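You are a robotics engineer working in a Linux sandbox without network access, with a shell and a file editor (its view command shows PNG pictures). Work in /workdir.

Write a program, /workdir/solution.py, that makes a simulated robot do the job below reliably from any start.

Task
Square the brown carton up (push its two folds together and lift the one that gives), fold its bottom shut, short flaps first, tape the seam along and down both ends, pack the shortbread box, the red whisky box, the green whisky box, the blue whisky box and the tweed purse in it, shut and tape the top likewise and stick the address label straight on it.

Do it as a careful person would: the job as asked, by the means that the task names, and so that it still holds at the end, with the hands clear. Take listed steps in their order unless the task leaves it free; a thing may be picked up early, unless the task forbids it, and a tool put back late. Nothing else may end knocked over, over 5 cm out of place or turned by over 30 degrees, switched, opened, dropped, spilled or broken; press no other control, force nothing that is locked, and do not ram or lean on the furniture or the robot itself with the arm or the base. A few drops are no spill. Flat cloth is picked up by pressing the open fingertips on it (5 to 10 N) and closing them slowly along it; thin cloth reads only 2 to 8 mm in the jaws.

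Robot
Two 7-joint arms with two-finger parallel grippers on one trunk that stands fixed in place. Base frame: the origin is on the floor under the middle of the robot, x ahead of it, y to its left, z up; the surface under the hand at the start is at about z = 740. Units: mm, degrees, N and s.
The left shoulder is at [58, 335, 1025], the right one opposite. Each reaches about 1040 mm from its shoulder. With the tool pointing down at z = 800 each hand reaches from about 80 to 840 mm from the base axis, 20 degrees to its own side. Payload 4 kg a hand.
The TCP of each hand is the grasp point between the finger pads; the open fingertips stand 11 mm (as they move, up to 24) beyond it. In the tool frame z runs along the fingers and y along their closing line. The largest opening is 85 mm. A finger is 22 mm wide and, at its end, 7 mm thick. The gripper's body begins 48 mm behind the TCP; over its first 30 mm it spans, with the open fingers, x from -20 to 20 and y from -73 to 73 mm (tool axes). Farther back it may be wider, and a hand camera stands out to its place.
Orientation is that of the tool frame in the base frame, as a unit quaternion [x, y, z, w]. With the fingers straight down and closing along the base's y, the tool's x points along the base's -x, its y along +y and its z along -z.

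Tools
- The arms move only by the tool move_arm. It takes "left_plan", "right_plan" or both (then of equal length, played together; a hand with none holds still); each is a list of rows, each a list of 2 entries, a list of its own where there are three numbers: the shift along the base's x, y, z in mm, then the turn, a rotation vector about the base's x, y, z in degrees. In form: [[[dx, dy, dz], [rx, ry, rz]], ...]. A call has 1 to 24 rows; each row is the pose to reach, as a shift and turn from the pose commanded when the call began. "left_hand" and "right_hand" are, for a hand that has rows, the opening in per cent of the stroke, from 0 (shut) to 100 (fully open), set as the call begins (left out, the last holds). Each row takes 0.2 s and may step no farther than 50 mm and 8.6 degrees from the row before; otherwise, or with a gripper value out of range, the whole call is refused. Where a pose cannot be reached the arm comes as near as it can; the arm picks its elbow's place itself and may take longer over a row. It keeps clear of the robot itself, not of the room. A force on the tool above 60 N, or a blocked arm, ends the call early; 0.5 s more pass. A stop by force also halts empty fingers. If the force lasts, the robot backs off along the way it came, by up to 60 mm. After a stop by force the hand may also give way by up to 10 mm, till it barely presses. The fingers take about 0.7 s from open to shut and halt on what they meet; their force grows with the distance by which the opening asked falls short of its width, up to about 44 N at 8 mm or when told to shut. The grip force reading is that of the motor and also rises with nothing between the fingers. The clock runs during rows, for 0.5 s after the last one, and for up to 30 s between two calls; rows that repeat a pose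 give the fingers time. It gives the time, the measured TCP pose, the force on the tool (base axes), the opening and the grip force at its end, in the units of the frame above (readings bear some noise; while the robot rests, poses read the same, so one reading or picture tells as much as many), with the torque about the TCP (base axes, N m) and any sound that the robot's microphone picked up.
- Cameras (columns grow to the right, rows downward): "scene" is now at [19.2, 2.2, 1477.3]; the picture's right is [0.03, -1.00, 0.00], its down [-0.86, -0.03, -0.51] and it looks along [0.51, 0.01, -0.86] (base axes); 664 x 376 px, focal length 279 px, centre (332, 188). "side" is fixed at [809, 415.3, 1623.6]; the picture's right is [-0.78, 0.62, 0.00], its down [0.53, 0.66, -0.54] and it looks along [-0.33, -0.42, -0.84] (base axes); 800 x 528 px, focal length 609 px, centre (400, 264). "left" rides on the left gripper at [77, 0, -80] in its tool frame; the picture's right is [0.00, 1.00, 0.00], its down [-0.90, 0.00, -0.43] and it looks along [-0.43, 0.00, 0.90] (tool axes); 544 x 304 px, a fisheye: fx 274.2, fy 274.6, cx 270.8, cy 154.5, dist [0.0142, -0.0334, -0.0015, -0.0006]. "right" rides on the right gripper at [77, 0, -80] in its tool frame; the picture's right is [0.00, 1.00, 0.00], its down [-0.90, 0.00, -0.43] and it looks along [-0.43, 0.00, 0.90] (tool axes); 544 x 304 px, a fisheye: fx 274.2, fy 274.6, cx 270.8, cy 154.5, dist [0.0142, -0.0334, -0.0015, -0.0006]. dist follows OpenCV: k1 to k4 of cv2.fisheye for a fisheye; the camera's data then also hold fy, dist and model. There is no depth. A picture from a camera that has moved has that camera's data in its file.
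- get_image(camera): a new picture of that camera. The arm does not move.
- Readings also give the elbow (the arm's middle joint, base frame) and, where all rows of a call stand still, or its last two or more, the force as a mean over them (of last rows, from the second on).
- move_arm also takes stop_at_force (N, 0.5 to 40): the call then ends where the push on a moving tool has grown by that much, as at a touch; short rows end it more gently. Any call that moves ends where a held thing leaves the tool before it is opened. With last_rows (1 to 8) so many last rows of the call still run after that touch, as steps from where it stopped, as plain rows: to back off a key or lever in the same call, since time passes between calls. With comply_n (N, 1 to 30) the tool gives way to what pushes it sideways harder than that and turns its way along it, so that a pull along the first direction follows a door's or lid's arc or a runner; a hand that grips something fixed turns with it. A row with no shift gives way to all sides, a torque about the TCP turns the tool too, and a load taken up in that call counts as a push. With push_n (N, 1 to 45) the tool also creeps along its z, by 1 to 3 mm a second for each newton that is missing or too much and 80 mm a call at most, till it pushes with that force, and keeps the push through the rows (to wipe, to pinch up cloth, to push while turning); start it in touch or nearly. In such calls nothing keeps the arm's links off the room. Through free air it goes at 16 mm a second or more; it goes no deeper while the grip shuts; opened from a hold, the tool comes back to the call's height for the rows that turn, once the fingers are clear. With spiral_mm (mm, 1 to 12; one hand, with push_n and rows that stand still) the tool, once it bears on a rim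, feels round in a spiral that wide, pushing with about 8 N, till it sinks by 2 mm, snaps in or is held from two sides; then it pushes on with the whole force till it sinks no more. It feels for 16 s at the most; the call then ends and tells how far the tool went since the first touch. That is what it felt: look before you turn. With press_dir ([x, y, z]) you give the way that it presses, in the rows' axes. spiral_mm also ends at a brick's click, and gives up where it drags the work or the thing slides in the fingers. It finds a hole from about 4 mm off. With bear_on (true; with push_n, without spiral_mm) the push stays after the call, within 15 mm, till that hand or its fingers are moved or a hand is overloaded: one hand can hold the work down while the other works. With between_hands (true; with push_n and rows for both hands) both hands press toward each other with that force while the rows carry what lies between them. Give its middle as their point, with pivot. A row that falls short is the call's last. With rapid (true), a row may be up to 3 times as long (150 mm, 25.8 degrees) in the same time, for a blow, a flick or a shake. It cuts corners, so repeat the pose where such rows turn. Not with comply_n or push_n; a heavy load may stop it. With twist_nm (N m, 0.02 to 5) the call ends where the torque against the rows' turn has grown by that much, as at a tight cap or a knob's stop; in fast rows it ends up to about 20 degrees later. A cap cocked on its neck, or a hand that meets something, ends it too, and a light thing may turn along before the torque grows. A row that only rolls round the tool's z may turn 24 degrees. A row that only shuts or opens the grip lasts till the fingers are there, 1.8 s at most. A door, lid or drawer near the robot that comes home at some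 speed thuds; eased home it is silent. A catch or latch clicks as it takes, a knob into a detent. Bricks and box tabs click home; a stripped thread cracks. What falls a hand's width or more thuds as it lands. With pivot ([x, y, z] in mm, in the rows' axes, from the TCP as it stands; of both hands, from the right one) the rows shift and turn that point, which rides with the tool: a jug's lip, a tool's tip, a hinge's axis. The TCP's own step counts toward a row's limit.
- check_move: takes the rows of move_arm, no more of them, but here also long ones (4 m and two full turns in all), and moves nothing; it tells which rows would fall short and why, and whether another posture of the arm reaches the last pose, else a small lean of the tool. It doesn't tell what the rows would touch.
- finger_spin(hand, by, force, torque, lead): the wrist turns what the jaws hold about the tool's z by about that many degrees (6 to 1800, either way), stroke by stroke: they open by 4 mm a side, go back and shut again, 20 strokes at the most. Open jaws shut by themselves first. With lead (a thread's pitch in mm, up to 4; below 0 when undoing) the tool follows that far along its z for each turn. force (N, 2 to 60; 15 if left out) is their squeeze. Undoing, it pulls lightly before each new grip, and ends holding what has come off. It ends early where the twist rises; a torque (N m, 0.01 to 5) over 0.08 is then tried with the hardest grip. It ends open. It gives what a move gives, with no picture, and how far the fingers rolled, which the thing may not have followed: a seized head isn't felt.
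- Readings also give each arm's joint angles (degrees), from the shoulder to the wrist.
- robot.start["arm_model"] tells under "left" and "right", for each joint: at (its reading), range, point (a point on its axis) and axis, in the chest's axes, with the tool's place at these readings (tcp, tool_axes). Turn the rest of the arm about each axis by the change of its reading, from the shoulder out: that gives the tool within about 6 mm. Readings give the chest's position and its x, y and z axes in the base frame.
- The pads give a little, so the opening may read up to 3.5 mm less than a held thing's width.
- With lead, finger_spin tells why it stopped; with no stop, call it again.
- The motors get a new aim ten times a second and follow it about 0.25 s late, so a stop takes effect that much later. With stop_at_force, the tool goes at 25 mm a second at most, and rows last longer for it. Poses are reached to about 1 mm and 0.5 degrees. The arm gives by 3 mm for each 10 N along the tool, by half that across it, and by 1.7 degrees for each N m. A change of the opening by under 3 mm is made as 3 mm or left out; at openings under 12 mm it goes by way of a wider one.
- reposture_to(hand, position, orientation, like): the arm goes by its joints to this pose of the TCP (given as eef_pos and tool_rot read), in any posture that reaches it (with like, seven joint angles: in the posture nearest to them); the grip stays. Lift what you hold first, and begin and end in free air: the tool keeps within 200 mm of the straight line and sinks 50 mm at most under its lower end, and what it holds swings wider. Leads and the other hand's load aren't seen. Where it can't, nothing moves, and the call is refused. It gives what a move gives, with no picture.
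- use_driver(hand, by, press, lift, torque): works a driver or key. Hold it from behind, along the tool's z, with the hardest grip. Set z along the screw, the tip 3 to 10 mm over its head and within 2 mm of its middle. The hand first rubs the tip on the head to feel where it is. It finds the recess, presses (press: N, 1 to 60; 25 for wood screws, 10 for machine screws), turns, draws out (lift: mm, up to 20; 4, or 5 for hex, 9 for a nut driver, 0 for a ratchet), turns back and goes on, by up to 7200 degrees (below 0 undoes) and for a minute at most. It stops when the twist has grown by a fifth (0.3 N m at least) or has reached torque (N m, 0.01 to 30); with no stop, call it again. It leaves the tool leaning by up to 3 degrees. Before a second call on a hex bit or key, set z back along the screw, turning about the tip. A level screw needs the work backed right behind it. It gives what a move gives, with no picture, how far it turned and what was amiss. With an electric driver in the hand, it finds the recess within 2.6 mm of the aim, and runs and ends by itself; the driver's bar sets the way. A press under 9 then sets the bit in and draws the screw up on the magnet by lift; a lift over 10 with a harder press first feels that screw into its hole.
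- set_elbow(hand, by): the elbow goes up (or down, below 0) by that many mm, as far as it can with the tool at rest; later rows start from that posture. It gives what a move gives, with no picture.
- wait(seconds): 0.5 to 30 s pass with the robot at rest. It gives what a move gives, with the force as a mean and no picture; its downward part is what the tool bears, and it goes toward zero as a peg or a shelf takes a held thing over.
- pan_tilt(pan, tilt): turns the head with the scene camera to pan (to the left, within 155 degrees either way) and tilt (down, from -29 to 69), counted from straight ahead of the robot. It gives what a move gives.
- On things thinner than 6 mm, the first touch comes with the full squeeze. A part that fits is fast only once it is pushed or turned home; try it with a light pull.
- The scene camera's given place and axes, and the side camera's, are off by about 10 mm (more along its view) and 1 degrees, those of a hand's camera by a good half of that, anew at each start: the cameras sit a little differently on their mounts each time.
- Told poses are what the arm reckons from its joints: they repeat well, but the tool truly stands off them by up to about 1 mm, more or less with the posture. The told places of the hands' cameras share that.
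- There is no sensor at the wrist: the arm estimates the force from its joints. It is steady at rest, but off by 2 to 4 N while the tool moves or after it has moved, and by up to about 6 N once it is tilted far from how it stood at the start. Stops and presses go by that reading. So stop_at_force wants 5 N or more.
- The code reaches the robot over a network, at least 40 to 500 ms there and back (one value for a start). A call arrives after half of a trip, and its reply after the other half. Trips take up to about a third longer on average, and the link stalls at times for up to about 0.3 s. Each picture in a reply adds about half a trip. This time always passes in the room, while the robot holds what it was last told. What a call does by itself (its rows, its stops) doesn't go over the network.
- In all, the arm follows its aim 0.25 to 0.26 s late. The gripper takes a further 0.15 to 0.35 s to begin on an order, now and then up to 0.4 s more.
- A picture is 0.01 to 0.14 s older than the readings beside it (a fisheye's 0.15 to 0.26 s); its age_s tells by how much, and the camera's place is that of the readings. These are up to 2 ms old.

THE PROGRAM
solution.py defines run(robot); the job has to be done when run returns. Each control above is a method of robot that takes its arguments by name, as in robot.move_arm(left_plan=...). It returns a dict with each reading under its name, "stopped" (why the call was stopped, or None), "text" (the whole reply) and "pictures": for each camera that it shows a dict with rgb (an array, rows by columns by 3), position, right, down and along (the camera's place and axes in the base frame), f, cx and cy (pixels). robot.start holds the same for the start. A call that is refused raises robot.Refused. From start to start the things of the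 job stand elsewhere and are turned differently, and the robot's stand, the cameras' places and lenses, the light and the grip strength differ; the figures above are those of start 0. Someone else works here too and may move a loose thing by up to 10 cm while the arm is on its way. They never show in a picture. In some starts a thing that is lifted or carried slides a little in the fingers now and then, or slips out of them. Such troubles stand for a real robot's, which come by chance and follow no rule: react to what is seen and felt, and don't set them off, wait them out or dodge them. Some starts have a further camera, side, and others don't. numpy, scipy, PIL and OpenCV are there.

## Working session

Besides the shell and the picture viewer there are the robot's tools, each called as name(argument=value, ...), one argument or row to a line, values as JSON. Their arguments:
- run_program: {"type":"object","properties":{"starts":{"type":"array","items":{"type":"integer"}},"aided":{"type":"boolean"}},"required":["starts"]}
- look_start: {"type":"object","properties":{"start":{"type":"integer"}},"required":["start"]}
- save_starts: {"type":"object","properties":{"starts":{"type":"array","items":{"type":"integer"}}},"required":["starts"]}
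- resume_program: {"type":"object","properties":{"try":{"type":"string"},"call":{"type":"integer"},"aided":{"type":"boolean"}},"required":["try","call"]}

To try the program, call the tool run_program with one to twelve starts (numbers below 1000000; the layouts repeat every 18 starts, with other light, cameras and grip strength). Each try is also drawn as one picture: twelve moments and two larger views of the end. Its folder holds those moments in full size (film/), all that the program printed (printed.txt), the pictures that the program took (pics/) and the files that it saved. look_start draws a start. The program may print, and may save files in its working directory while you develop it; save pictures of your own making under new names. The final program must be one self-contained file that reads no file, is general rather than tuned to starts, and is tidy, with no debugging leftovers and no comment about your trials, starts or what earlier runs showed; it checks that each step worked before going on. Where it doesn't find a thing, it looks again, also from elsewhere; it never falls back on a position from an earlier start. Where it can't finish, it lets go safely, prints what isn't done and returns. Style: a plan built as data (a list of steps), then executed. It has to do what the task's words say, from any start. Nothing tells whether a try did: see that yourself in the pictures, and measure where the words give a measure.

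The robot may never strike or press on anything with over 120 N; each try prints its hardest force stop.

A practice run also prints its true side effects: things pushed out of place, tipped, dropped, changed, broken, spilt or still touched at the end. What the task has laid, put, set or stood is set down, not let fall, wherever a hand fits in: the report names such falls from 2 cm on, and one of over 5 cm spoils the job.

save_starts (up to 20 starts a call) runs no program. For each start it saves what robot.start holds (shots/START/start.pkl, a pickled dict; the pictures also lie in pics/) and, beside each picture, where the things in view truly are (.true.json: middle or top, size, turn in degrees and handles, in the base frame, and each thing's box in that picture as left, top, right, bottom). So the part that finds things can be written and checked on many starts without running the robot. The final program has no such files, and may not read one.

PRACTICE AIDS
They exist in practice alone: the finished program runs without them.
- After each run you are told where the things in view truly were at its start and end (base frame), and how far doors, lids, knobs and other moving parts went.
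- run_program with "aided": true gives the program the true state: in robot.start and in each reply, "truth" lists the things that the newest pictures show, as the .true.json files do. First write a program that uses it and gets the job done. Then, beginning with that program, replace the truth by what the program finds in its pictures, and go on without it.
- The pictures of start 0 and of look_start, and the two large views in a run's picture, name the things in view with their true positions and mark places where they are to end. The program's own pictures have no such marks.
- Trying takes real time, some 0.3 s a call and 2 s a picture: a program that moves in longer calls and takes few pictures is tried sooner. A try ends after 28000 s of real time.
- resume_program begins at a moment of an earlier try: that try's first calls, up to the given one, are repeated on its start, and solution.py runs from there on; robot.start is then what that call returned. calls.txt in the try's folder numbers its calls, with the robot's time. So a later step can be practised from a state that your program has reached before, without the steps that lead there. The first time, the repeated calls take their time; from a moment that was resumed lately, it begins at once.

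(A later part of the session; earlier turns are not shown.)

```bash
cd /workdir && cat src/a_core.py
```

```text
import re
from itertools import product

import cv2
import numpy as np
from scipy import ndimage, optimize
from scipy.spatial.transform import Rotation

X, Y, Z = np.eye(3)
HANDS = ("left", "right")
SIDE = {"left": 1, "right": -1}
TABLE = 740.0
FURNITURE = [  # corners, counted from the table's front edge: depth, to the left, height
    ((0, -1200, -100), (900, 1200, 0)), ((690, -1200, 0), (900, 1200, 1200)),  # table and wall
    ((372, -400, 460), (900, -95, 580)), ((535, -180, 350), (900, 140, 410)),  # wall lamps
    ((425, 440, 0), (900, 1200, 275)), ((255, 400, 0), (900, 1200, 80)),  # other people's work
    ((255, 620, 0), (900, 1200, 220)), ((40, -1200, 0), (340, -400, 50)),
    ((175, -1200, 0), (340, -408, 148)), ((80, -1200, 0), (900, -660, 340))]
LONG, SHORT, FLAP, CARD = 220.0, 150.0, 75.0, 3.0  # the carton, inside its walls
HALF = np.array([LONG / 2 + CARD, SHORT / 2 + CARD, 50.5])
GOODS = {"shortbread box": (110, 55, 36), "red whisky box": (110, 36, 36), "green whisky box": (110, 36, 36),
         "blue whisky box": (110, 36, 36), "tweed purse": (90, 56, 24)}


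class Trouble(Exception):
    """A step did not work out."""


# ---------------------------------------------------------------- geometry

def vec(*v):
    return np.array(v, float)


def norm(v):
    return np.linalg.norm(v, axis=-1)


def unit(v):
    return v / norm(v)[..., None]


def sin(deg):
    return np.sin(np.radians(deg))


def cos(deg):
    return np.cos(np.radians(deg))


def wrap(deg, period=360):
    return (deg + period / 2) % period - period / 2


def turn(axis, deg):
    return Rotation.from_rotvec(unit(axis) * np.radians(deg)).as_matrix()


def axes(z, x):
    """Axes with this z, and with x as near to the given x as may be."""
    z = unit(z)
    x = unit(x - z * (x @ z))
    return np.c_[x, np.cross(z, x), z]


def pose(p=(0, 0, 0), rot=np.eye(3)):
    out = np.eye(4)
    out[:3, :3], out[:3, 3] = rot, p
    return out


def flat_pose(x, y, yaw, z=TABLE):
    return pose((x, y, z), turn(Z, yaw))


def yaw_of(frame):
    return np.degrees(np.arctan2(frame[1, 0], frame[0, 0]))


def shifted(frame, by):
    return pose(by) @ frame


def at(frame, points):
    return np.asarray(points, float) @ frame[:3, :3].T + frame[:3, 3]


def inv(frame):
    return np.linalg.inv(frame)


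def difference(a, b):
    """Shift (mm) and rotation vector (degrees) that lead from pose a to pose b."""
    spin = Rotation.from_matrix(b[:3, :3] @ a[:3, :3].T).as_rotvec()
    return b[:3, 3] - a[:3, 3], np.degrees(spin)


def between(a, b, part):
    shift, spin = difference(a, b)
    rot = Rotation.from_rotvec(np.radians(spin) * part).as_matrix()
    return pose(a[:3, 3] + shift * part, rot @ a[:3, :3])


def subdivide(paths, step, degrees):
    """Cuts paths of equal length into rows that stay in step with one another."""
    rows = [[] for _ in paths]
    for i in range(1, len(paths[0])):
        legs = [difference(p[i - 1], p[i]) for p in paths]
        n = max(1, *(int(np.ceil(max(norm(s) / step, norm(r) / degrees) - 1e-6)) for s, r in legs))
        for out, p in zip(rows, paths):
            out += [between(p[i - 1], p[i], (j + 1) / n) for j in range(n)]
    return rows


def tip_reach(width):
    """How far the fingertips stand beyond the TCP at this opening."""
    return 23.5 - 0.92 * (56.9 - np.sqrt(57.15 ** 2 - (width / 2 - 5) ** 2))


def tip_pose(point, rot, width=0):
    """The tool's pose with the middle between its fingertips at this point."""
    return pose(point - rot[:, 2] * tip_reach(width), rot)


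def viewpoint(eye, target, up):
    """The tool's pose in which its camera looks from eye at target."""
    along = unit(target - eye)
    return pose(eye, axes(along, np.cross(along, up))) @ inv(pose((77, 0, -80), axes(vec(-0.43, 0, 0.9), Y)))


# ---------------------------------------------------------------- arm model

LOW = vec(-175, -126, -175, 12, -175, -117, -175)
HIGH = vec(175, 126, 175, 145, 175, 117, 175)
SENSE = {"left": vec(-1, 1, 1, 1, 1, 1, 1), "right": vec(1, 1, -1, 1, -1, 1, -1)}
SHOULDER = {"left": vec(60, 330, 1025), "right": vec(60, -330, 1025)}
UPPER_ARM, FOREARM, HAND = 420.8, 314.4, 309.5
FLANGE = np.diag([-1.0, -1.0, 1.0])
HAND_BALLS = np.array([  # x, y, z and radius in the tool frame
    (0, 30, 0, 22), (0, -30, 0, 22), (0, 48, -55, 26), (0, -48, -55, 26), (0, 0, -85, 42),
    (78, 0, -97, 26), (-36, 0, -103, 26), (55, 22, -155, 34), (55, -22, -155, 34),
    (0, 0, -135, 42), (0, 0, -190, 46), (0, 0, -250, 48)], float)


def joint_turn(angle, about_y):
    c, s, o, i = np.cos(angle), np.sin(angle), 0 * angle, 0 * angle + 1
    terms = [c, o, s, o, i, o, -s, o, c] if about_y else [c, -s, o, s, c, o, o, o, i]
    return np.stack(terms, -1).reshape(np.shape(angle) + (3, 3))


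def forward(hand, q):
    """TCP, tool axes, elbow, wrist and joint axes for any array of postures."""
    angle = np.radians(q) * SENSE[hand]
    rot, links, joint_axes = np.eye(3), [], []
    for j in range(7):
        rot = rot @ joint_turn(angle[..., j], j % 2)
        links.append(rot[..., 2])
        joint_axes.append(rot[..., 1 if j % 2 else 2] * SENSE[hand][j])
    elbow = SHOULDER[hand] + UPPER_ARM * links[1]
    wrist = elbow + FOREARM * links[3]
    return wrist + HAND * links[6], rot @ FLANGE, elbow, wrist, np.stack(joint_axes, -2)


def tool_at(hand, q):
    return pose(*forward(hand, q)[:2])


def postures(hand, goal, step=6):
    """All postures within the joint ranges that give this pose, one per step of the elbow."""
    span = goal[:3, 3] - HAND * goal[:3, 2] - SHOULDER[hand]
    d = norm(span)
    bend = (d * d - UPPER_ARM ** 2 - FOREARM ** 2) / (2 * UPPER_ARM * FOREARM)
    if abs(bend) > 1:
        return np.zeros((0, 7))
    swing = np.radians(np.arange(-180, 180, step))[:, None]
    ring = axes(span, Z + 1e-6 * X)
    along = (UPPER_ARM ** 2 + d * d - FOREARM ** 2) / (2 * d)
    out = np.sqrt(UPPER_ARM ** 2 - along ** 2) * (np.cos(swing) * ring[:, 0] + np.sin(swing) * ring[:, 1])
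    upper = (along * ring[:, 2] + out) / UPPER_ARM
    fore = (span - upper * UPPER_ARM) / FOREARM
    q4 = np.full(len(upper), np.arccos(bend))
    q2, q1 = np.arccos(np.clip(upper[:, 2], -1, 1)), np.arctan2(upper[:, 1], upper[:, 0])
    rot = joint_turn(q1, 0) @ joint_turn(q2, 1)
    local = np.einsum("nji,nj->ni", rot, fore)
    q3 = np.arctan2(local[:, 1], local[:, 0])
    rest = (rot @ joint_turn(q3, 0) @ joint_turn(q4, 1)).transpose(0, 2, 1) @ goal[:3, :3] @ FLANGE
    found = []
    for s in (1, -1):
        q5 = np.arctan2(s * rest[:, 1, 2], s * rest[:, 0, 2])
        q6 = s * np.arccos(np.clip(rest[:, 2, 2], -1, 1))
        q7 = np.arctan2(s * rest[:, 2, 1], -s * rest[:, 2, 0])
        found.append(np.degrees(np.stack([q1, q2, q3, q4, q5, q6, q7], -1)) * SENSE[hand])
    q = np.concatenate(found)
    return q[joint_margin(q) >= 0]


def follow(hand, q, rows):
    """The postures through which rows take the arm, and by how much it misses them."""
    track, miss = [q], np.zeros(q.shape[:-1])
    for row in rows:
        for _ in range(3):
            tcp, rot, elbow, wrist, joint_axes = forward(hand, q)
            pivots = np.stack([SHOULDER[hand] + 0 * elbow] * 3 + [elbow] * 2 + [wrist] * 2, -2)
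            jac = np.concatenate([np.cross(joint_axes, tcp[..., None, :] - pivots) / 300, joint_axes], -1)
            spin = np.cross(np.swapaxes(rot, -1, -2), row[:3, :3].T).sum(-2) / 2
            error = np.concatenate([(row[:3, 3] - tcp) / 300, spin], -1)
            gram = np.swapaxes(jac, -1, -2) @ jac + 1e-3 * np.eye(6)
            q = q + np.degrees(jac @ np.linalg.solve(gram, error[..., None]))[..., 0]
        track.append(q)
        miss = np.maximum(miss, 300 * norm(error))
    return np.array(track), miss


def joint_margin(q):
    return np.minimum(q - LOW, HIGH - q).min(-1)


def arm_balls(hand, q, load=()):
    """Balls that cover the links (the first ten), the hand and what it holds."""
    tcp, rot, elbow, wrist, _ = forward(hand, q)
    links = [SHOULDER[hand] + (elbow - SHOULDER[hand]) * f for f in (0.35, 0.55, 0.75, 1)]
    links += [elbow + (wrist - elbow) * f for f in (0.22, 0.42, 0.62, 0.8, 1)] + [wrist + 55 * rot[..., 2]]
    carried = np.vstack([HAND_BALLS, *load])
    held = tcp[..., None, :] + carried[:, :3] @ np.swapaxes(rot, -1, -2)
    radii = np.r_[55, 55, 58, 68, 52, 48, 48, 50, 60, 48, carried[:, 3]]
    return np.concatenate([np.stack(links, -2), held], -2), radii


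def block(frame, low, high):
    """An obstacle: the space between two corners given in a frame."""
    low, high = vec(*low), vec(*high)
    return inv(frame @ pose((low + high) / 2)), (high - low) / 2


def distance_to(blocks, points):
    least = np.full(points.shape[:-1], 1e3)
    for into, half in blocks:
        d = np.abs(at(into, points)) - half
        least = np.minimum(least, norm(np.maximum(d, 0)) + np.minimum(d.max(-1), 0))
    return least


OWN_BODY = [block(pose(), (-60, -45, 700), (45, 45, 1420)), block(pose(), (-70, -100, 1420), (70, 100, 1560)),
            block(pose(), (-200, -420, 600), (140, 420, 745))]
OUT_OF_BOUNDS = [block(pose(), (150, -1200, 600), (1200, 1200, TABLE + 40)),
                 block(pose(), (800, -1200, 1250), (1200, 1200, 2000)),
                 block(pose(), (-900, -1200, 1650), (1200, 1200, 2400))]


# ---------------------------------------------------------------- moving the arms

class Arms:
    """Moves the arms to absolute poses, in postures that keep clear of the obstacles."""

    def __init__(self, robot):
        self.robot, self.state = robot, robot.start
        self.aim = {h: self.tool(h) for h in HANDS}
        self.load = {h: [] for h in HANDS}  # balls that cover what a hand holds
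        self.random = np.random.default_rng(0)

    def tool(self, hand):
        return pose(self.state[hand + "_eef_pos"], Rotation.from_quat(self.state[hand + "_tool_rot"]).as_matrix())

    def joints(self, hand):
        return vec(*self.state[hand + "_joint angles"])

    def force(self, hand):
        return vec(*self.state[hand + "_ft_force"])

    def width(self, hand):
        return self.state[hand + "_grip_width"]

    def wait(self, seconds):
        self.state = self.robot.wait(seconds=seconds)

    def grip(self, **widths):
        self.move(**{h: self.aim[h] for h in widths}, **{h + "_width": w for h, w in widths.items()}, hold=3)

    def move(self, left=None, right=None, left_width=None, right_width=None, step=40, degrees=7, hold=0,
             may_stop=False, **options):
        """Runs through the given poses. Returns why it stopped, which is trouble unless may_stop."""
        goals = {h: g if isinstance(g, list) else [g] for h, g in zip(HANDS, (left, right)) if g is not None}
        rows = subdivide([[self.aim[h], *g] for h, g in goals.items()], step, degrees)
        rows = {h: r + r[-1:] * hold for h, r in zip(goals, rows)}
        grips = {h + "_hand": float(np.clip(w / 0.85, 0, 100))
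                 for h, w in zip(HANDS, (left_width, right_width)) if w is not None}
        stopped = None
        while not stopped and all(rows.values()):
            plans = {h + "_plan": [[v.tolist() for v in difference(self.aim[h], row)] for row in r[:24]]
                     for h, r in rows.items()}
            self.state = self.robot.move_arm(**plans, **grips, **options)
            stopped, done, grips = self.state["stopped"], 24, {}
            self.report()
            for h, r in rows.items():
                self.aim[h] = r[:24][-1]
                off = norm(self.aim[h][:3, 3] - self.tool(h)[:3, 3])
                if off > 15 and not stopped and "push_n" not in options:
                    stopped = f"the {h} hand fell short"
                if stopped or "push_n" in options or (off > 2 and norm(self.force(h)) < 5):
                    self.aim[h] = self.tool(h)
            if stopped and "left the tool" in stopped and not any(self.load[h] for h in rows):
                stopped, done = None, max(1, int(re.search(r"row (\d+)", self.state["text"]).group(1)) - 1)
                done = min(done, len(next(iter(rows.values()))))
                rest = subdivide([[self.aim[h], *r[done:]] for h, r in rows.items()], 49, 8.4)
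                rows, done = dict(zip(rows, rest)), 0
            rows = {h: r[done:] for h, r in rows.items()}
        if stopped and not may_stop:
            raise Trouble(stopped)
        return stopped

    def report(self):
        pass

    def clearance(self, hand, q, links_only=False, other_arm=True):
        """The least gap between the arm in these postures and anything else."""
        centres, radii = arm_balls(hand, q, self.load[hand])
        other = HANDS[hand == "left"]
        blocks = OWN_BODY + [block(pose(SHOULDER[other]), (-45, -45, -290), (45, 45, 45))] + self.obstacles()
        if links_only:
            centres, radii = centres[..., :10, :], radii[:10]
        else:
            blocks += OUT_OF_BOUNDS
        gap = (distance_to(blocks, centres) - radii).min(-1)
        own_base = [block(pose(SHOULDER[hand]), (-45, -45, -290), (45, 45, 45))]
        gap = np.minimum(gap, (distance_to(own_base, centres[..., 6:, :]) - radii[6:]).min(-1))
        if other_arm:
            theirs, their_radii = arm_balls(other, self.joints(other), self.load[other])
            squares = (centres ** 2).sum(-1)[..., None] - 2 * centres @ theirs.T + (theirs ** 2).sum(-1)
            gap = np.minimum(gap, (np.sqrt(np.abs(squares)) - their_radii - radii[:, None]).min((-1, -2)))
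        return gap

    def rate(self, hand, path, push=None, lane=()):
        """Postures to begin a path in, the best first, and their costs; under 100 is sound.

        At the path's end the arm is to be strong along push, and to leave the blocks of lane free."""
        q = postures(hand, path[0])
        if not len(q):
            return q, np.array([1e4])
        track, miss = follow(hand, q, subdivide([path], 45, 9)[0])
        _, rot, elbow, _, joint_axes = forward(hand, track)
        outward = SIDE[hand] * elbow[..., 1]
        cost = 0.25 * np.maximum(0, 24 - joint_margin(track).min(0)) ** 2 + 10 * np.maximum(0, miss - 1)
        cost += 0.08 * np.maximum(0, 35 - self.clearance(hand, track, True, False).min(0)) ** 2
        cost += 0.1 * np.maximum(0, 330 - outward).max(0) + 0.02 * np.maximum(0, outward - 450).max(0)
        cost += 0.05 * np.maximum(0, 1150 - elbow[..., 2]).max(0) + 0.1 * np.maximum(0, -elbow[..., 0]).max(0)
        cost += 0.5 * np.maximum(0, np.abs(np.diff(track, axis=0)).max((0, 2), initial=0) - 12)
        if lane:
            centres, radii = arm_balls(hand, track[-1])
            cost += 0.05 * np.maximum(0, 50 - (distance_to(lane, centres) - radii)[:, :10].min(1)) ** 2
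        if push is not None:
            lever = np.abs(np.cross(joint_axes[-1, :, 4:6], (HAND + 24) * rot[-1, :, None, :, 2]) @ push).max(-1)
            cost += 3 * np.maximum(0, 50 - 9000 / lever)
        order = np.argsort(cost + 0.15 * np.abs(q - self.joints(hand)).max(1))
        return q[order], cost[order]

    def route(self, hand, goal):
        """Postures that lead to the goal by straight joint moves which keep clear, or None."""
        ends = np.array([self.joints(hand), goal])
        end_gaps = self.clearance(hand, ends)

        def free(a, b):
            q = np.linspace(a, b, int(np.abs(a - b).max() / 6) + 4)[1:-1]
            need = np.minimum(22, (end_gaps - 4 + 0.6 * np.abs(q[..., None, :] - ends).max(-1)).min(-1))
            return (self.clearance(hand, q) >= need).all(0)

        if free(ends[0], ends[1]):
            return [goal]
        ready = vec(-10, 10, -10 * SIDE[hand], 105, 0, 62, 0)
        trees = [[[q]] for q in ends]
        for spread in (8, 12, 20, 20, 30, 30, 40, 40, 50, 50) * 2:
            seeds = [np.array([branch[-1] for branch in tree]) for tree in trees]
            a, b = (s[self.random.integers(len(s), size=150)] for s in seeds)
            via = a + (b - a) * self.random.uniform(-0.2, 1.2, (150, 1)).clip(0, 1)
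            via += (ready - via) * self.random.random((150, 1)) ** 2 * (1, 1, 1, 1, 1, 1, 0)
            via = np.clip(via + self.random.normal(0, spread, via.shape), LOW + 10, HIGH - 10)
            via = via[self.clearance(hand, via) > 25]
            if not len(via):
                continue
            nearest = [norm(via[:, None] - s).argmin(1) for s in seeds]
            linked = [free(s[n], via) for s, n in zip(seeds, nearest)]
            ways = [trees[0][nearest[0][i]] + [via[i]] + trees[1][nearest[1][i]][::-1]
                    for i in np.flatnonzero(linked[0] & linked[1])]
            if ways:
                way = min(ways, key=lambda w: norm(np.diff(w, axis=0)).sum())
                for i in range(len(way) - 2, 0, -1):
                    if free(way[i - 1], way[i + 1]):
                        del way[i]
                return way[1:]
            for tree, near, ok in zip(trees, nearest, linked):
                tree += [tree[near[i]] + [via[i]] for i in np.flatnonzero(ok)]
        return None

    def reposture(self, hand, q, goal=None, splits=2):
        """A straight joint move, cut into pieces along which the tool stays near a straight line."""
        start = self.joints(hand)
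        tcp = forward(hand, np.linspace(start, q, 15))[0]
        bow = norm(tcp - np.linspace(tcp[0], tcp[-1], 15)).max()
        if bow < 150 and tcp[:, 2].min() > min(tcp[0, 2], tcp[-1, 2]) - 30:
            end = tool_at(hand, q) if goal is None else goal
            try:
                self.state = self.robot.reposture_to(hand=hand, position=end[:3, 3].tolist(), like=q.tolist(),
                                                     orientation=Rotation.from_matrix(end[:3, :3]).as_quat().tolist())
            except self.robot.Refused:
                splits -= 1
            else:
                self.report()
                self.aim[hand] = self.tool(hand)
                if self.state["stopped"]:
                    raise Trouble(self.state["stopped"])
                return True
        return splits >= 0 and self.reposture(hand, start + 0.45 * (q - start), None, splits) \
            and self.reposture(hand, q, goal, splits)

    def travel(self, hand, *path, then=None, **needs):
        """Goes to the first pose of a path, in a posture from which the rest of it can be followed."""
        q, cost = self.rate(hand, list(path), **needs)
        if then is not None and len(q):
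            cost = cost + 0.4 * np.abs(q - then).max(1)
            q, cost = q[np.argsort(cost)], np.sort(cost)
        for goal in list(q[cost < min(cost[0] + 40, 500)][:3]) * 2 if len(q) else ():
            legs = self.route(hand, goal)
            if legs and all(self.reposture(hand, via) for via in legs[:-1]) and self.reposture(hand, goal, path[0]):
                return
        raise Trouble(f"the {hand} arm finds no way")

    def travel_both(self, paths):
        q = self.rate("left", paths["left"])[0][:1]
        if (self.clearance("left", q) < np.minimum(10, self.clearance("left", q, other_arm=False))).any():
            self.park("right")
        for h in HANDS:
            self.travel(h, *paths[h])

    def park(self, *hands):
        for h in hands:
            rest = pose((330, SIDE[h] * 400, 1080), axes(-Z, -X))
            if norm(self.tool(h)[:3, 3] - rest[:3, 3]) > 20:
                self.travel(h, rest)
```

```bash
cd /workdir && sed -n 1,330p src/c_job.py
```

```text
# ---------------------------------------------------------------- the job

def touching(point, rot, towards, width=0):
    """The tool's pose with the fingertip edge that leads in a direction at this point."""
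    lead = 11 * np.clip(30 * rot[:, 0] @ towards, -1, 1)
    return tip_pose(point - rot[:, 0] * lead, rot, width)


def raised(frame, by):
    return shifted(frame, Z * by)


class Job(Senses):

    def fixed_blocks(self):
        leaflets = block(self.room @ pose((492, 0, 0), turn(Y, 20)), (0, -1200, 0), (300, 1200, 288))
        return [block(self.room, low, high) for low, high in FURNITURE] + [leaflets]

    def loose_blocks(self):
        blocks = [block(place, -vec(*GOODS[name]) / 2, vec(*GOODS[name]) / 2) for name, place in self.things.items()]
        if self.label is not None:
            blocks += [block(self.label, (-57, -38, -5), (57, 38, 0)), block(self.label, (-35, -50, -75), (85, 50, -62)),
                       block(self.label, (-28, -23, -75), (57, 23, 0))]
        if self.gun is not None and self.in_hand is None:
            blocks += gun_blocks(self.gun)
        return blocks

    def obstacles(self):
        carton = [] if self.carton is None else [block(self.carton, *self.extent())]
        return self.fixed_blocks() + self.loose_blocks() + carton

    def extent(self):
        heights = [CARD + FLAP * cos(np.clip(min(angles), 0, 90)) - CARD * (min(angles) <= 0) for angles in self.flaps]
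        return -HALF - Z * heights[0], HALF + Z * heights[1]

    def upper_flaps(self):
        """The angles of the short and the long flaps at the end that is up."""
        return self.flaps[int(self.carton[2, 2] > 0)]

    def awkwardness(self, paths, avoid=()):
        """The cost of paths for the arms, with that of coming near things or each other, or at first near avoid."""
        balls = np.vstack([HAND_BALLS[2:], (0, 0, -HAND, 60)])
        centres = [np.array([at(p, balls[:, :3]) for p in path]) for path in paths.values()]
        gap = min((distance_to(self.fixed_blocks() + self.loose_blocks(), c) - balls[:, 3]).min() for c in centres)
        gap = min(gap, (distance_to(avoid, centres[0][:2]) - balls[:, 3]).min())
        if len(centres) == 2:
            apart = norm(centres[0][:, :, None] - centres[1][:, None]) - balls[:, 3] - balls[:, 3:]
            gap = min(gap, apart.min() - 10)
        return sum(self.rate(h, path)[1][0] for h, path in paths.items()) + 0.5 * max(0, 10 - gap) ** 2

    def easiest(self, paths_of, *choices, avoid=()):
        """The combination of choices whose paths suit the arms best."""
        return min(product(*choices), key=lambda c: self.awkwardness(paths_of(*c), avoid))

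    def both(self, path_of, **options):
        return self.move(**{h: path_of(h) for h in HANDS}, **options)

    def squeeze(self, left, right, force):
        self.move(left, right, step=50, degrees=8.5, push_n=force, between_hands=True)

    # ------------------------------------------------------------ squaring up

    def flat_room(self, flat):
        """How much room the flat carton and a finger at each fold have at this place."""
        blocks = self.loose_blocks()
        rim = [(s, t, 10) for s in np.linspace(-110, 260, 9) for t in (-125, -60, 60, 125)]
        folds = at(flat, [(-135, 0, 10), (285, 0, 10)])
        return min(distance_to(blocks, folds).min() - 16, distance_to(blocks, at(flat, rim)).min() + 10,
                   at(inv(self.room), folds)[:, 0].min() - 90, 600 - folds[:, 0].max(),
                   20 - abs(wrap(yaw_of(flat) + 90)))

    def lay_flat(self):
        """Slides the flat carton under two fingertips till its folds lie left and right, and free."""
        goal = max((self.room @ flat_pose(*p, 0) for p in product(range(140, 221, 20), range(0, 91, 10), (-98, -90, -82))),
                   key=self.flat_room)
        centre = pose((SHORT / 2, 0, 10))
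        for _ in range(7):
            if self.flat_room(self.flat) >= min(0, self.flat_room(goal) - 8):
                return
            start, angle = self.flat @ centre, wrap(yaw_of(goal) - yaw_of(self.flat))
            part = 1 / (abs(angle) // 50 + 1)
            frames = [between(start, goal @ centre, f) @ inv(start) for f in np.linspace(0, part, 14)]
            rot = turn(Z, -angle * part / 2) @ axes(-Z, -X)
            rows = {h: [f @ tip_pose(start[:3, 3] + rot[:, 1] * SIDE[h] * 100, rot) for f in frames] for h in HANDS}
            self.grip(left=0, right=0)
            self.travel_both({h: [raised(rows[h][0], 100), rows[h][0], rows[h][-1]] for h in HANDS})
            self.find_flat(within=20)
            self.both(lambda h: raised(rows[h][0], 4), step=20)
            self.both(lambda h: [rows[h][0]] * 4 + rows[h], push_n=7, press_dir=[0, 0, -1])
            self.both(lambda h: raised(self.aim[h], 150), step=25)
            self.flat = frames[-1] @ self.flat
            self.find_flat()
        raise Trouble("the flat carton does not slide")

    def square_up(self):
        self.find_flat()
        self.lay_flat()
        a, b = self.flat[:3, 0], self.flat[:3, 1]
        middle = self.flat[:3, 3].copy()

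        def stop(s, lean, height=0.8):
            return touching(middle + a * s + Z * (height + 22 * sin(lean)), turn(b, -lean) @ axes(-Z, -a), a, 10)

        def lifter(s, height, lean=0):
            return touching(middle + a * s + Z * height, turn(b, lean) @ axes(-Z, a), -a, 10)

        def arc(angle):
            return lifter(LONG / 2 + SHORT * cos(angle) + CARD * sin(angle), SHORT * sin(angle) - 5)

        def catch(angle, sink=0, back=0):
            z, y = -cos(60) * a - sin(60) * Z, -sin(60) * a + cos(60) * Z
            corner = middle + a * (LONG / 2 + (SHORT - sink) * cos(angle)) + Z * (CARD + (SHORT - sink) * sin(angle))
            corner += CARD * (Z + a * np.tan(np.radians(90 - max(angle, 80) / 2)))
            tips = corner - 20 * (a / np.tan(np.radians(max(angle, 60))) + Z) + 20 * y
            return pose(tips - z * 22 + (a + Z) * 0.7 * back, axes(z, b))

        self.grip(left=34, right=34)
        self.travel("left", stop(-117, 6, 90), stop(-117, 6), push=a)
        self.travel("right", lifter(266, 90, -4), lifter(266, 1, -4), push=a)
        self.find_flat(within=5)
        self.move(stop(-117, 6, 10), lifter(266, 10, -4))
        self.move([stop(-117, 6), stop(-106, 6)], [lifter(266, 1, -4), lifter(256, 1, -4)], step=5)
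        for force, rise, inward, n in ((42, 12, 0, 8), (22, 35, 6, 8), (6, 6, 2, 4)):
            rows = [shifted(self.aim["right"], (Z * rise - a * inward) * (i + 1) / n) for i in range(n)]
            self.squeeze([self.aim["left"]] * n, rows, force)
        middle += a * ((at(self.tool("left"), (-11, 0, 23.5)) - middle) @ a + 111)
        angles = range(30, 86, 5)
        self.move([stop(-111 - 2 * sin(t), np.clip(t - 40, 6, 25)) for t in angles], [arc(t) for t in angles],
                  step=20, hold=12)
        self.move(right=[arc(t) for t in range(80, 19, -10)] + [lifter(265, 80), lifter(265, 200)], step=25)
        self.grip(right=40)
        self.travel("right", catch(28, 0, 70), catch(90), catch(131))
        self.move(right=[catch(28, 0, 25), catch(28)], step=12)
        self.move(right=[catch(t, 3 * np.clip((t - 60) / 30, 0, 1)) for t in range(30, 91, 6)], step=20)
        self.move(right=catch(90, 3), hold=5, push_n=18, press_dir=[0, 0, -1])
        sink = catch(90)[2, 3] - self.tool("right")[2, 3] + 5
        self.aim["right"] = raised(self.tool("right"), -5)
        self.move(left=[stop(-140, 25, 30), stop(-250, 25, 200)])
        self.move(right=[catch(t, sink * np.clip((126 - t) / 20, 0, 1)) for t in range(96, 133, 6)], step=20)
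        self.wait(8)
        self.move(right=[catch(t, sink * np.clip((126 - t) / 20, 0, 0.6)) for t in range(126, 89, -6)], step=20)
        self.move(right=catch(90, 0, 70), step=15)
        self.carton = pose(middle + Z * HALF[1], axes(b, a))

    # ------------------------------------------------------------ carrying the carton between both hands

    def resting(self, frame, lift=0):
        """The carton's pose at the height at which it stands on the table."""
        low, high = self.extent()
        down = frame[2, :3]
        out = frame.copy()
        out[2, 3] = TABLE + lift - np.minimum(down * low, down * high).sum()
        return out

    def carry(self, spot, roll, swivel, leans, phases, rise):
        """Rolls and swivels the carton on to a spot, held by the walls that face left and right."""
        start = self.carton
        k = np.argmax(np.abs((turn(Z, swivel / 2) @ start[:3, :3])[1, :2]))
        across = start[:3, k] * np.sign(start[1, k])
        frames = [self.resting(pose(start[:3, 3] + f * (spot - start[:3, 3]),
                                    turn(Z, swivel * f) @ turn(across, roll * f) @ start[:3, :3]), 10)
                  for f in np.linspace(0, 1, 16)]
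        end = self.resting(frames[-1])

        def held(h, slant, frame, gap=0):
            out, down = SIDE[h] * across, turn(across, slant[1] * (np.sign(roll) or SIDE[h])) @ -Z
            rot = axes(-out * cos(slant[0]) + down * sin(slant[0]), -down)
            point = start[:3, 3] + turn(across, -roll) @ Z * rise + out * (HALF[k] + gap)
            return frame @ inv(start) @ touching(point, rot, -out, 85)

        def way(h, *slant):
            return [raised(held(h, slant, start, 40), 40), held(h, slant, start, 40),
                    *[held(h, slant, f) for f in frames[::3]],
                    held(h, slant, end, 25), raised(held(h, slant, end, 40), 40)]

        slants = {h: self.easiest(lambda *slant: {h: way(h, *slant)}, leans, phases) for h in HANDS}
        path = {h: way(h, *slants[h]) for h in HANDS}
        self.grip(left=85, right=85)
        self.travel_both(path)
        self.find_carton(within=12)
        self.both(lambda h: path[h][1])
        self.both(lambda h: held(h, slants[h], start), step=10)
        self.squeeze([self.aim["left"]] * 5, [self.aim["right"]] * 5, 15)
        gap = {h: (self.tool(h) - held(h, slants[h], start))[:3, 3] @ across * SIDE[h] for h in HANDS}
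        self.squeeze(*[[held(h, slants[h], f, gap[h]) for f in frames] for h in HANDS], 15)
        self.squeeze(*[[raised(self.aim[h], -d) for d in (3, 6, 8, 10, 11)] for h in HANDS], 12)
        self.both(lambda h: held(h, slants[h], end, gap[h] + 25), step=8)
        self.both(lambda h: path[h][-1])
        self.carton = end @ inv(start) @ shifted(start, across * (gap["left"] - gap["right"]) / 2)

    def work_spot(self):
        """A spot in easy reach of both hands, away from the loose things."""
        spots = at(self.room, list(product(range(140, 231, 10), range(-70, 101, 10), [20])))
        merit = np.minimum(distance_to(self.loose_blocks(), spots), 205) - 0.15 * np.abs(spots[:, 1])
        return spots[np.argmax(merit - 0.3 * np.maximum(0, np.abs(spots[:, 0] - 470) - 20))]

    def roll_over(self, angle, leans, phases, rise=0):
        self.find_carton()
        across = self.carton[:3, np.argmax(np.abs(self.carton[1, :2]))]
        self.carry(self.work_spot(), angle, np.degrees(np.arctan(across[0] / across[1])), leans, phases, rise)

    def place_for_tape(self, leans, rise):
        """Swivels the carton to the place where the gun has the most room."""
        self.find_carton()
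        tilts, height = self.gun_tilts(), self.top()[2, 3] - TABLE
        corners = np.concatenate([at(inv(into), half * vec(*product((-1, 1), (-1, 1), [0])))
                                  for into, half in self.loose_blocks()])

        def room(place):
            top = self.room @ flat_pose(*place[:3], height)
            crowding = max(0, 20 - distance_to([block(top, (-113, -78, -300), (113, 78, 0))], corners).min())
            elbow_room = (norm(at(top, (-85, 0, 0))[:2] - SHOULDER["left"][:2]) - 265) / 2
            return min(25, elbow_room, self.taping_room(top, place[3])) - crowding / 2 - abs(top[1, 3]) / 30 - abs(place[2]) / 15

        places = sorted(product((135, 175), (-30, 30, 90, 150), (-18, -3, 12), tilts), key=room)[-3:]
        place = max(((max(135, d + i), y + j, yaw + k, tilt) for d, y, yaw, tilt in places
                     for i, j, k in product((-20, 0, 20), (-25, 0, 25), (-8, 0, 8))), key=room)
        print("place", place, round(room(place)), tilts)
        self.swivel_to(self.room @ flat_pose(*place[:3]), leans, rise)

    def place_for_label(self):
        self.find_carton()
        self.swivel_to(flat_pose(*at(self.room, (np.clip(500 - self.room[0, 3], 160, 250), 200, 0))[:2], -45), (50, 65), 10)

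    def swivel_to(self, goal, leans, rise):
        while True:
            angle = wrap(yaw_of(goal) - yaw_of(self.carton), 180)
            self.carry(goal[:3, 3], 0, angle / (abs(angle) // 62 + 1), leans, (-15, 0, 15), rise)
            if abs(angle) < 62:
                return
            self.find_carton()

    # ------------------------------------------------------------ flaps

    def top(self):
        """The middle of the upper face as it is with the flaps shut; x runs along the seam."""
        return flat_pose(*self.carton[:2, 3], wrap(yaw_of(self.carton), 180), self.carton[2, 3] + HALF[2] + CARD)

    def flap_path(self, h, long, out, lean, sway, angles, lever=52):
        """Poses that take shut fingers to a flap (2), push it through angles (13) and leave it (6).

        A flap stands upright at 0 degrees and is shut at 90."""
        top, face = self.top(), np.sign(angles[-1])
        hinge = top[:3, 3] + out * (SHORT if long else LONG) / 2 - Z * (CARD if long else 6.5)
        side = np.cross(Z, out)
        side *= np.sign(side @ (SHOULDER[h] - hinge))
        rot = axes(-out * sin(lean) - side * sin(sway) - Z * cos(lean), out)

        def on_flap(angle):
            along, normal = Z * cos(angle) - out * sin(angle), face * (out * cos(angle) + Z * sin(angle))
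            bulk = 11 * abs(rot[:, 0] @ normal) + 7 * abs(rot[:, 1] @ normal)
            return tip_pose(hinge + along * lever + normal * (CARD * (face > 0) + bulk), rot)

        ready = shifted(on_flap(0), face * out * (20 + FLAP * abs(sin(angles[0]))))
        back = [on_flap(t) for t in np.linspace(angles[-1], angles[-1] - face * 65, 5)]
        return [raised(ready, 97 - lever), ready, *[on_flap(t) for t in np.linspace(0, angles[-1], 13)],
                *back, raised(back[-1], top[2, 3] + 125 - back[-1][2, 3])]

    def bend(self, long, angles, hold):
        """Pushes a pair of flaps through these angles, one with each hand."""
        self.find_carton()
        top = self.top()

        def paths(sign, lean_left, lean_right, sway):
            return {h: self.flap_path(h, long, top[:3, int(long)] * sign * SIDE[h], lean, sway, angles)
                    for h, lean in zip(HANDS, (lean_left, lean_right))}

        sideways = top[1, int(long)]
        if abs(sideways) > 0.7:
            rows = paths(*self.easiest(paths, [np.sign(sideways)], (20, 30), (20, 30), (0, 12)))
        else:
            rows = paths(*self.easiest(paths, (1, -1), (0, 12, 24), (0, 12, 24), (0, 12)))
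        self.grip(left=0, right=0)
        self.travel_both(rows)
        self.find_carton(within=8)
        self.both(lambda h: rows[h][1:15], step=15)
        if angles[-1] > 100:
            self.both(lambda h: self.aim[h], hold=8, push_n=13, press_dir=[0, 0, -1])
        self.wait(hold)
        self.both(lambda h: rows[h][15:], step=20)

    def best_flap_path(self, h, long, out, angles, aside=(0, 0, 0)):
        def paths(slant):
            return {h: [shifted(p, aside) for p in self.flap_path(h, long, out, *slant, angles, 55)]}

        return paths(*self.easiest(paths, ((24, 0), (24, 12), (30, 0), (30, 12), (18, 22))))[h]

    def shut_top(self):
        """The goods keep the short flaps from being creased hard, so a hand holds them till a long one does."""
        self.find_carton()
        top = self.top()
        b = top[:3, 1]
        rot = axes(-Z * cos(8) - b * sin(8), b)

        def span(a, angle, back=0):
            pad = a * (LONG / 2 - 63 * sin(angle) + CARD * cos(angle)) + Z * (63 * cos(angle) - 4)
            return touching(top[:3, 3] + pad + a * (back - 42.5) + b * 25, rot, -Z, 85)

        def shorts(a):
            return ([raised(span(a, 0, 20), 40), span(a, 0, 20), *[span(a, t) for t in np.linspace(0, 95, 13)]],
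                    self.best_flap_path("right", False, -a, (0, 99), -20 * b))

        left, short = min(shorts(top[:3, 0]), shorts(-top[:3, 0]),
                          key=lambda pair: self.awkwardness({h: path[:15] for h, path in zip(HANDS, pair)}))
        first = self.best_flap_path("right", True, -b, (-30, 90))
        second = self.best_flap_path("left", True, b, (-30, 92))
        self.grip(left=85, right=0)
        self.travel_both({"left": left, "right": short})
        self.find_carton(within=8)
        self.move(left[1:], short[1:15], step=15)
        self.move(right=short[15:], step=20)
        self.travel("right", *first)
        self.move(right=first[1:11], step=15)
        self.move(left=raised(left[-1], 130), step=20)
        self.move(right=first[11:15], step=15)
        self.grip(left=0)
        self.move(right=self.aim["right"], hold=5, push_n=15, press_dir=[0, 0, -1], bear_on=True)
        self.travel("left", *second)
        self.move(left=second[1:15], step=15)
        self.move(left=self.aim["left"], hold=5, push_n=13, press_dir=[0, 0, -1])
        self.wait(8)
        self.move(second[15:], first[15:], step=20)
        self.upper_flaps()[:] = 75, 53

    def fold_short(self):
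        self.bend(False, (0, 132), 20)
        self.upper_flaps()[0] = 88
```

```bash
cd /workdir && sed -n 330,650p src/c_job.py
```

```text
    def fold_long(self):
        self.bend(True, (0, 91), 8)
        self.upper_flaps()[1] = 53

    # ------------------------------------------------------------ taping

    def taping_room(self, top, tilt):
        """How much room the right arm and the gun have, at the least, while taping a carton at this place."""
        grip = gun_grip(tilt)
        path = [over_seam(top, *p) @ grip for p in TAPE_WAY]
        q = postures("right", path[0], 12)
        if not len(q):
            return -1e3
        track, miss = follow("right", q, subdivide([path], 70, 15)[0])
        centres, radii = arm_balls("right", track, [gun_balls(grip)[2:]])
        shoulder = block(pose(SHOULDER["left"]), (-60, -90, -290), (120, 150, 100))
        gap = (distance_to(OWN_BODY + self.fixed_blocks() + [shoulder], centres) - radii).min((0, 2))
        return (np.minimum(gap, 2 * joint_margin(track).min(0)) - 5 * np.maximum(0, miss - 3)).max()

    def gun_tilts(self):
        """The leans with which the right hand gets at the gun's handle."""
        def cost(tilt):
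            grasp = self.gun @ gun_grip(tilt + 2)
            return self.rate("right", [raised(grasp, 100), grasp])[1][0]

        costs = {tilt: cost(tilt) for tilt in (8, 20, 27, 36)}
        return [tilt for tilt in costs if costs[tilt] < min(costs.values()) + 120]

    def take_gun(self):
        self.find_carton()
        self.find_gun()
        tilt = max(self.gun_tilts(), key=lambda t: self.taping_room(self.top(), t))
        taping = self.rate("right", [over_seam(self.top(), *p) @ gun_grip(tilt) for p in TAPE_WAY])[0]
        grasp = self.gun @ gun_grip(tilt + 2)
        self.grip(right=42)
        self.travel("right", raised(grasp, 90), grasp, then=taping[0])
        self.find_gun(within=25)
        grasp = self.gun @ gun_grip(tilt + 2)
        self.move(right=[raised(grasp, 60), grasp], step=20)
        self.grip(right=0)
        self.look("gun gripped")
        self.in_hand = gun_grip(tilt)
        self.load["right"] = [gun_balls(self.in_hand)]
        self.move(right=[raised(grasp, 20), shifted(grasp, (-20, 20, 100))], step=20)

    def return_gun(self):
        grasp = self.gun @ self.in_hand
        self.travel("right", shifted(grasp, (-20, 20, 100)), grasp)
        self.move(right=raised(grasp, 15), step=20)
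        self.move(right=raised(grasp, -2), step=4)
        self.load["right"], self.in_hand = [], None
        self.grip(right=42)
        self.move(right=raised(grasp, 100), step=25)

    def gun_pose(self, *place):
        return over_seam(self.top(), *place) @ self.in_hand

    def roller(self):
        return (inv(self.top()) @ self.tool("right") @ inv(self.in_hand))[[0, 2], 3]

    def holding_path(self, lean, side):
        """The left hand's poses to straddle the seam's near end (3), change to the left flap (4) and leave (1)."""
        straddle = touching(vec(-85, 0, 0), axes(vec(sin(lean), 0, -cos(lean)), -X), -Z, 70)
        hold = touching(vec(0, 55, 0), axes(vec(0, -sin(35), -cos(35)), turn(Z, side) @ -X), -Z)
        return [self.top() @ shifted(p, by) for p, by in (
            (straddle, 80 * Z), (straddle, 40 * Z), (straddle, Z), (straddle, 25 * Z), (straddle, (0, 90, 25)),
            (hold, (0, 20, 25)), (hold, 8 * Z), (hold, (0, 30, 70)))]

    def hold_seam(self):
        lane = [b for p in TAPE_WAY[-3:] for b in gun_blocks(over_seam(self.top(), *p))]
        self.holding = min(product((15, 25, 6), (0, -30)),
                           key=lambda c: self.rate("left", self.holding_path(*c), lane=lane)[1][0])
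        self.grip(left=70)
        self.travel("left", *self.holding_path(*self.holding), lane=lane)
        self.find_carton(within=15)
        self.move(left=self.holding_path(*self.holding)[1:3], step=10)
        self.move(left=self.aim["left"], hold=5, push_n=18, press_dir=[0, 0, -1], bear_on=True)

    def tape_path(self):
        return [self.gun_pose(*p) for p in TAPE_WAY]

    def tape_ready(self):
        self.find_carton()
        self.travel("right", self.gun_pose(30, 90, 85, 100), then=self.rate("right", self.tape_path())[0][0])
        self.travel("right", *self.tape_path())
        self.hold_seam()
        self.upper_flaps()[:] = 90, 90
        self.find_held_gun()

    def roll(self, *places, **options):
        """Takes the roller slowly through places (along, height, pitch)."""
        self.move(right=[self.gun_pose(*p) for p in places], step=5, degrees=3, **options)

    def roll_pressed(self, *places):
        self.roll(*places, hold=2 if len(places) > 1 else 7, push_n=12, press_dir=[0, 0, -1])

    def roll_clear(self, *places):
        self.roll(*places, hold=2)
        self.aim["right"] = self.tool("right")

    def press_wall(self, along, height, pitch):
        """Brings the roller against an end wall, so lightly that the gun does not pry the fingers apart."""
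        outward = np.sign(along)
        self.roll_clear((along + 7 * outward, height, pitch))
        free, lack = self.force("right"), 4
        for _ in range(6):
            along -= outward * np.clip(lack, 2, 5)
            self.roll((along, height, pitch), hold=2)
            lack = 7.5 - outward * (self.force("right") - free) @ self.top()[:3, 0]
            print("wall", round(along, 1), round(lack, 1), self.roller())
            if lack < 1:
                return along
        raise Trouble("the gun does not meet the carton's end")

    def tape(self):
        self.find_carton()
        self.move(right=[self.gun_pose(150, -15, 52, 30), self.gun_pose(142, -38, 48)], step=30)
        along = self.press_wall(125, -38, 48)
        end = self.roller()[0] - 10
        self.roll((along, -4, 48), (end + 9, 13, 48), (end + 5, 21, 56), (end - 4, 17, 75))
        self.roll_pressed((end - 4, 17, 75))
        height = self.roller()[1]
        self.roll_pressed((end - 35, height, 80), (-5, height, 85))
        self.hold_flap()
        end, height = end - 226, self.roller()[1]
        self.roll_pressed((-70, height, 95), (end + 5, height, 108))
        height = self.roller()[1] - 12
        self.roll((end - 17, height + 12, 112), (end - 19, height + 8, 128))
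        along = self.press_wall(end - 11, height - 9, 143)
        self.roll((along + 1, height - 44, 143))
        print(self.roller(), self.force("right"), self.width("right"))
        for pitch in (128, 122, 116):
            self.roll((along + 2, height - 44, pitch), hold=2)
            if "snap" in self.state["text"]:
                break
        self.move(right=self.tape_path()[-2:], step=12)
        self.move(left=self.holding_path(*self.holding)[7], step=20)
        self.upper_flaps()[:] = 90, 90

    def hold_flap(self):
        path = self.holding_path(*self.holding)
        self.move(left=path[3], step=15)
        self.move(left=path[4:7], left_width=0)
        self.move(left=raised(path[6], -5), hold=6, push_n=18, press_dir=[0, 0, -1], bear_on=True)

    # ------------------------------------------------------------ packing

    def spread(self):
        self.bend(True, (0, -60), 4)
        self.upper_flaps()[1] = -33

    def pack(self, name, lower_at, shove_to, floor):
        """Lowers a thing into the carton, crosswise, and moves it along, which shoves its neighbour aside."""
        length, width, height = GOODS[name]
        self.find_carton()
        self.find_thing(name)

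        def paths(hand, pick_side, put_side, slant):
            lean, place = turn(Y, slant[0]), self.things[name]
            grasp = place @ tip_pose(Z * (height / 2 - 19 + width / 2 * abs(sin(slant[1]))),
                                     turn(X, slant[1]) @ axes(-Z, pick_side * X) @ lean, width)
            put = self.top() @ tip_pose(vec(lower_at, 0, floor + height - 126 + width / 2 * abs(sin(slant[1]))),
                                        axes(-Z, put_side * Y) @ lean, width)
            nearer = np.clip(max(place[0, 3] - 670, place[0, 3] - self.room[0, 3] - 380), 0, 80)
            return {hand: [shifted(grasp, (-nearer / 4, 0, 80)), grasp, shifted(grasp, (-nearer, 0, 200)),
                           raised(put, 200 - floor), put]}

        walls, hands = [block(self.carton, *self.extent())], HANDS[:1 if self.things[name][1, 3] > 100 else 2]
        for slants in ([(0, 0)], [(12, 0), (0, 9), (0, -9)], [(20, 0), (14, 12), (14, -12), (0, 17), (0, -17)]):
            choice = self.easiest(paths, hands, (1, -1), (1, -1), slants, avoid=walls)
            if self.awkwardness(paths(*choice), walls) < 150:
                break
        h = choice[0]
        self.park(HANDS[h == "left"])
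        self.grip(**{h: width + 22})
        self.travel(h, *paths(*choice)[h])
        self.find_thing(name, within=25)
        _, grasp, lifted, above, put = paths(*choice)[h]
        self.move(**{h: [raised(grasp, 45), grasp]}, step=20)
        self.grip(**{h: width - 4})
        self.load[h] = [vec((35, 0, 20, 30), (-35, 0, 20, 30))]
        self.move(**{h: [raised(grasp, 45), lifted, above]}, step=30)
        self.find_carton(within=30)
        top, (above, put) = self.top(), paths(*choice)[h][3:]
        self.move(**{h: [above, raised(put, 25)]}, step=30)
        shove = top[:3, 0] * (shove_to - lower_at)
        if shove.any():
            self.move(**{h: [raised(put, 5), shifted(raised(put, 5), shove)]}, step=8)
        self.move(**{h: shifted(raised(put, -6), shove)}, step=3, stop_at_force=6, may_stop=True)
        self.load[h] = []
        self.grip(**{h: width + 8})
        self.move(**{h: raised(self.aim[h], 200 - floor)}, step=30)
        del self.things[name]

    # ------------------------------------------------------------ the label

    def take_label(self):
        self.find_label()

        def paths(yaw, side):
            grasp = self.label @ label_grip(yaw, side)
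            return {"right": [raised(grasp @ pose((0, 0, -50)), 70), grasp @ pose((0, 0, -45)), grasp]}

        choice = self.easiest(paths, (-60, -45, -30, -20), (1, -1))
        self.grip(right=24)
        self.travel("right", *paths(*choice)["right"])
        self.find_label(within=20)
        _, ready, grasp = paths(*choice)["right"]
        self.move(right=ready, step=15)
        self.move(right=grasp, step=8)
        self.grip(right=0)
        self.label_grip = label_grip(*choice)
        self.move(right=[raised(grasp, 20), raised(grasp, 80)], step=6)

    def stick_label(self):
        self.find_carton()

        def target(yaw):
            return self.top() @ pose(rot=turn(Z, yaw)) @ pose((0, 35, 0))

        def paths(yaw):
            return {"right": [target(yaw) @ pose(p) @ self.label_grip for p in ((10, 0, 110), (10, 0, 48), (7, 0, 27))]}

        def pads(along, height, side):
            label = target(yaw)
            rot = axes(-label[:3, 0] * sin(15) - Z * cos(15), side * label[:3, 0])
            return touching(at(label, (along, -2, height)), rot, -Z, 36)

        yaw, = self.easiest(paths, (0, 180))
        side, = self.easiest(lambda s: {"left": [pads(130, 90, s), pads(40, 0, s), pads(-50, 0, s)]}, (1, -1))
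        press = dict(push_n=12, press_dir=[0, 0, -1])
        self.load["right"] = [vec((0, 0, 60, 60))]
        self.grip(left=36)
        self.travel("left", pads(130, 90, side), pads(40, 0, side), pads(-50, 0, side))
        self.travel("right", *paths(yaw)["right"])
        self.load["right"] = []
        self.find_carton(within=30)
        _, low, laid = paths(yaw)["right"]
        self.move(right=low, step=15)
        self.move(right=laid, step=4)
        self.move(left=[pads(44, 40, side), pads(44, 6, side)], step=20)
        self.move(left=pads(44, 2, side), hold=6, bear_on=True, **press)
        self.grip(right=14)
        self.move(right=laid @ pose((0, 0, -60)), step=6)
        self.move(right=raised(laid @ pose((0, 0, -90)), 60))
        for along in (25, 8, -10, -28, -47):
            self.move(left=[raised(self.aim["left"], 12), pads(along, 10, side), pads(along, 2, side)], step=10)
            self.move(left=self.aim["left"], hold=8, **press)
        self.move(left=shifted(self.aim["left"], target(yaw)[:3, 0] * 104), step=5, **press)
        self.move(left=raised(self.aim["left"], 100), step=20)


def label_grip(yaw, side):
    """The hand's pose on the label's near left corner; the label's x runs along it, away from the robot."""
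    ahead = turn(Z, yaw) @ vec(cos(6), 0, -sin(6))
    return tip_pose(vec(-42, 16, -1), axes(ahead, side * np.cross(Z, ahead)))


def gun_grip(tilt):
    """The hand's pose on the gun's handle, leaning over towards the roll."""
    return pose((-175 - 0.58 * tilt, 34.5, 4), axes(vec(-sin(tilt), 0, -cos(tilt)), -X))


def gun_blocks(gun):
    return [block(gun, (-295, 24, -29), (-160, 45, 20)), block(gun, (-60, -12, -29), (12, 50, 29)),
            block(gun, (-158, 35, -29), (-50, 85, 29)), block(gun, (-135, 8, -29), (-75, 112, 29))]


def gun_balls(grip):
    balls = vec((0, 4, 0, 30), (-50, 30, 0, 36), (-104, 60, 0, 58), (-235, 34, 0, 18), (-283, 34, 0, 18))
    return np.c_[at(inv(grip), balls[:, :3]), balls[:, 3]]


def over_seam(top, along, height, pitch, aside=0):
    """The gun's pose with its roller at this place over the seam, along which it runs towards the robot."""
    return pose(at(top, (along, -aside, height)), axes(-top[:3, 1], -top[:3, 0] * cos(pitch) - Z * sin(pitch)))


TAPE_WAY = [(150, 10, 60, 100), (142, -38, 48), (125, 14, 48), (105, 14, 75), (-5, 12, 85),
            (-108, 12, 108), (-131, -9, 143), (-125, -46, 143), (-145, -40, 125), (-140, 40, 110)]


PLAN = [
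    ("survey", Job.survey),
    ("square", Job.square_up),
    ("bottomup", Job.roll_over, 90, (20, 27, 35, 45), (-45, -30, -15, -5)),
    ("short1", Job.fold_short),
    ("lengthwise", Job.place_for_tape, (65, 80), 20),
    ("long1", Job.fold_long),
    ("gun1", Job.take_gun),
    ("ready1", Job.tape_ready),
    ("tape1", Job.tape),
    ("back1", Job.return_gun),
    ("check1", Job.check_tape),
    ("onside", Job.roll_over, -90, (20, 27, 35), (-75, -60, -45)),
    ("upright", Job.roll_over, -90, (20, 27, 35, 42), (-85, -75, -60), 8),
    ("spread", Job.spread),
    ("pack1", Job.pack, "shortbread box", -35, -35, 6.5),
    ("pack2", Job.pack, "red whisky box", 32, -16, 3),
    ("pack3", Job.pack, "green whisky box", 39, 39, 6.5),
    ("pack4", Job.pack, "blue whisky box", -38, -38, 42),
    ("pack5", Job.pack, "tweed purse", 30, 30, 42),
    ("shut2", Job.shut_top),
    ("place2", Job.place_for_tape, (50, 65), 10),
    ("gun2", Job.take_gun),
    ("ready2", Job.tape_ready),
    ("tape2", Job.tape),
    ("back2", Job.return_gun),
    ("check2", Job.check_tape),
    ("place3", Job.place_for_label),
    ("label", Job.take_label),
    ("stick", Job.stick_label),
    ("check3", Job.check_label),
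]
```

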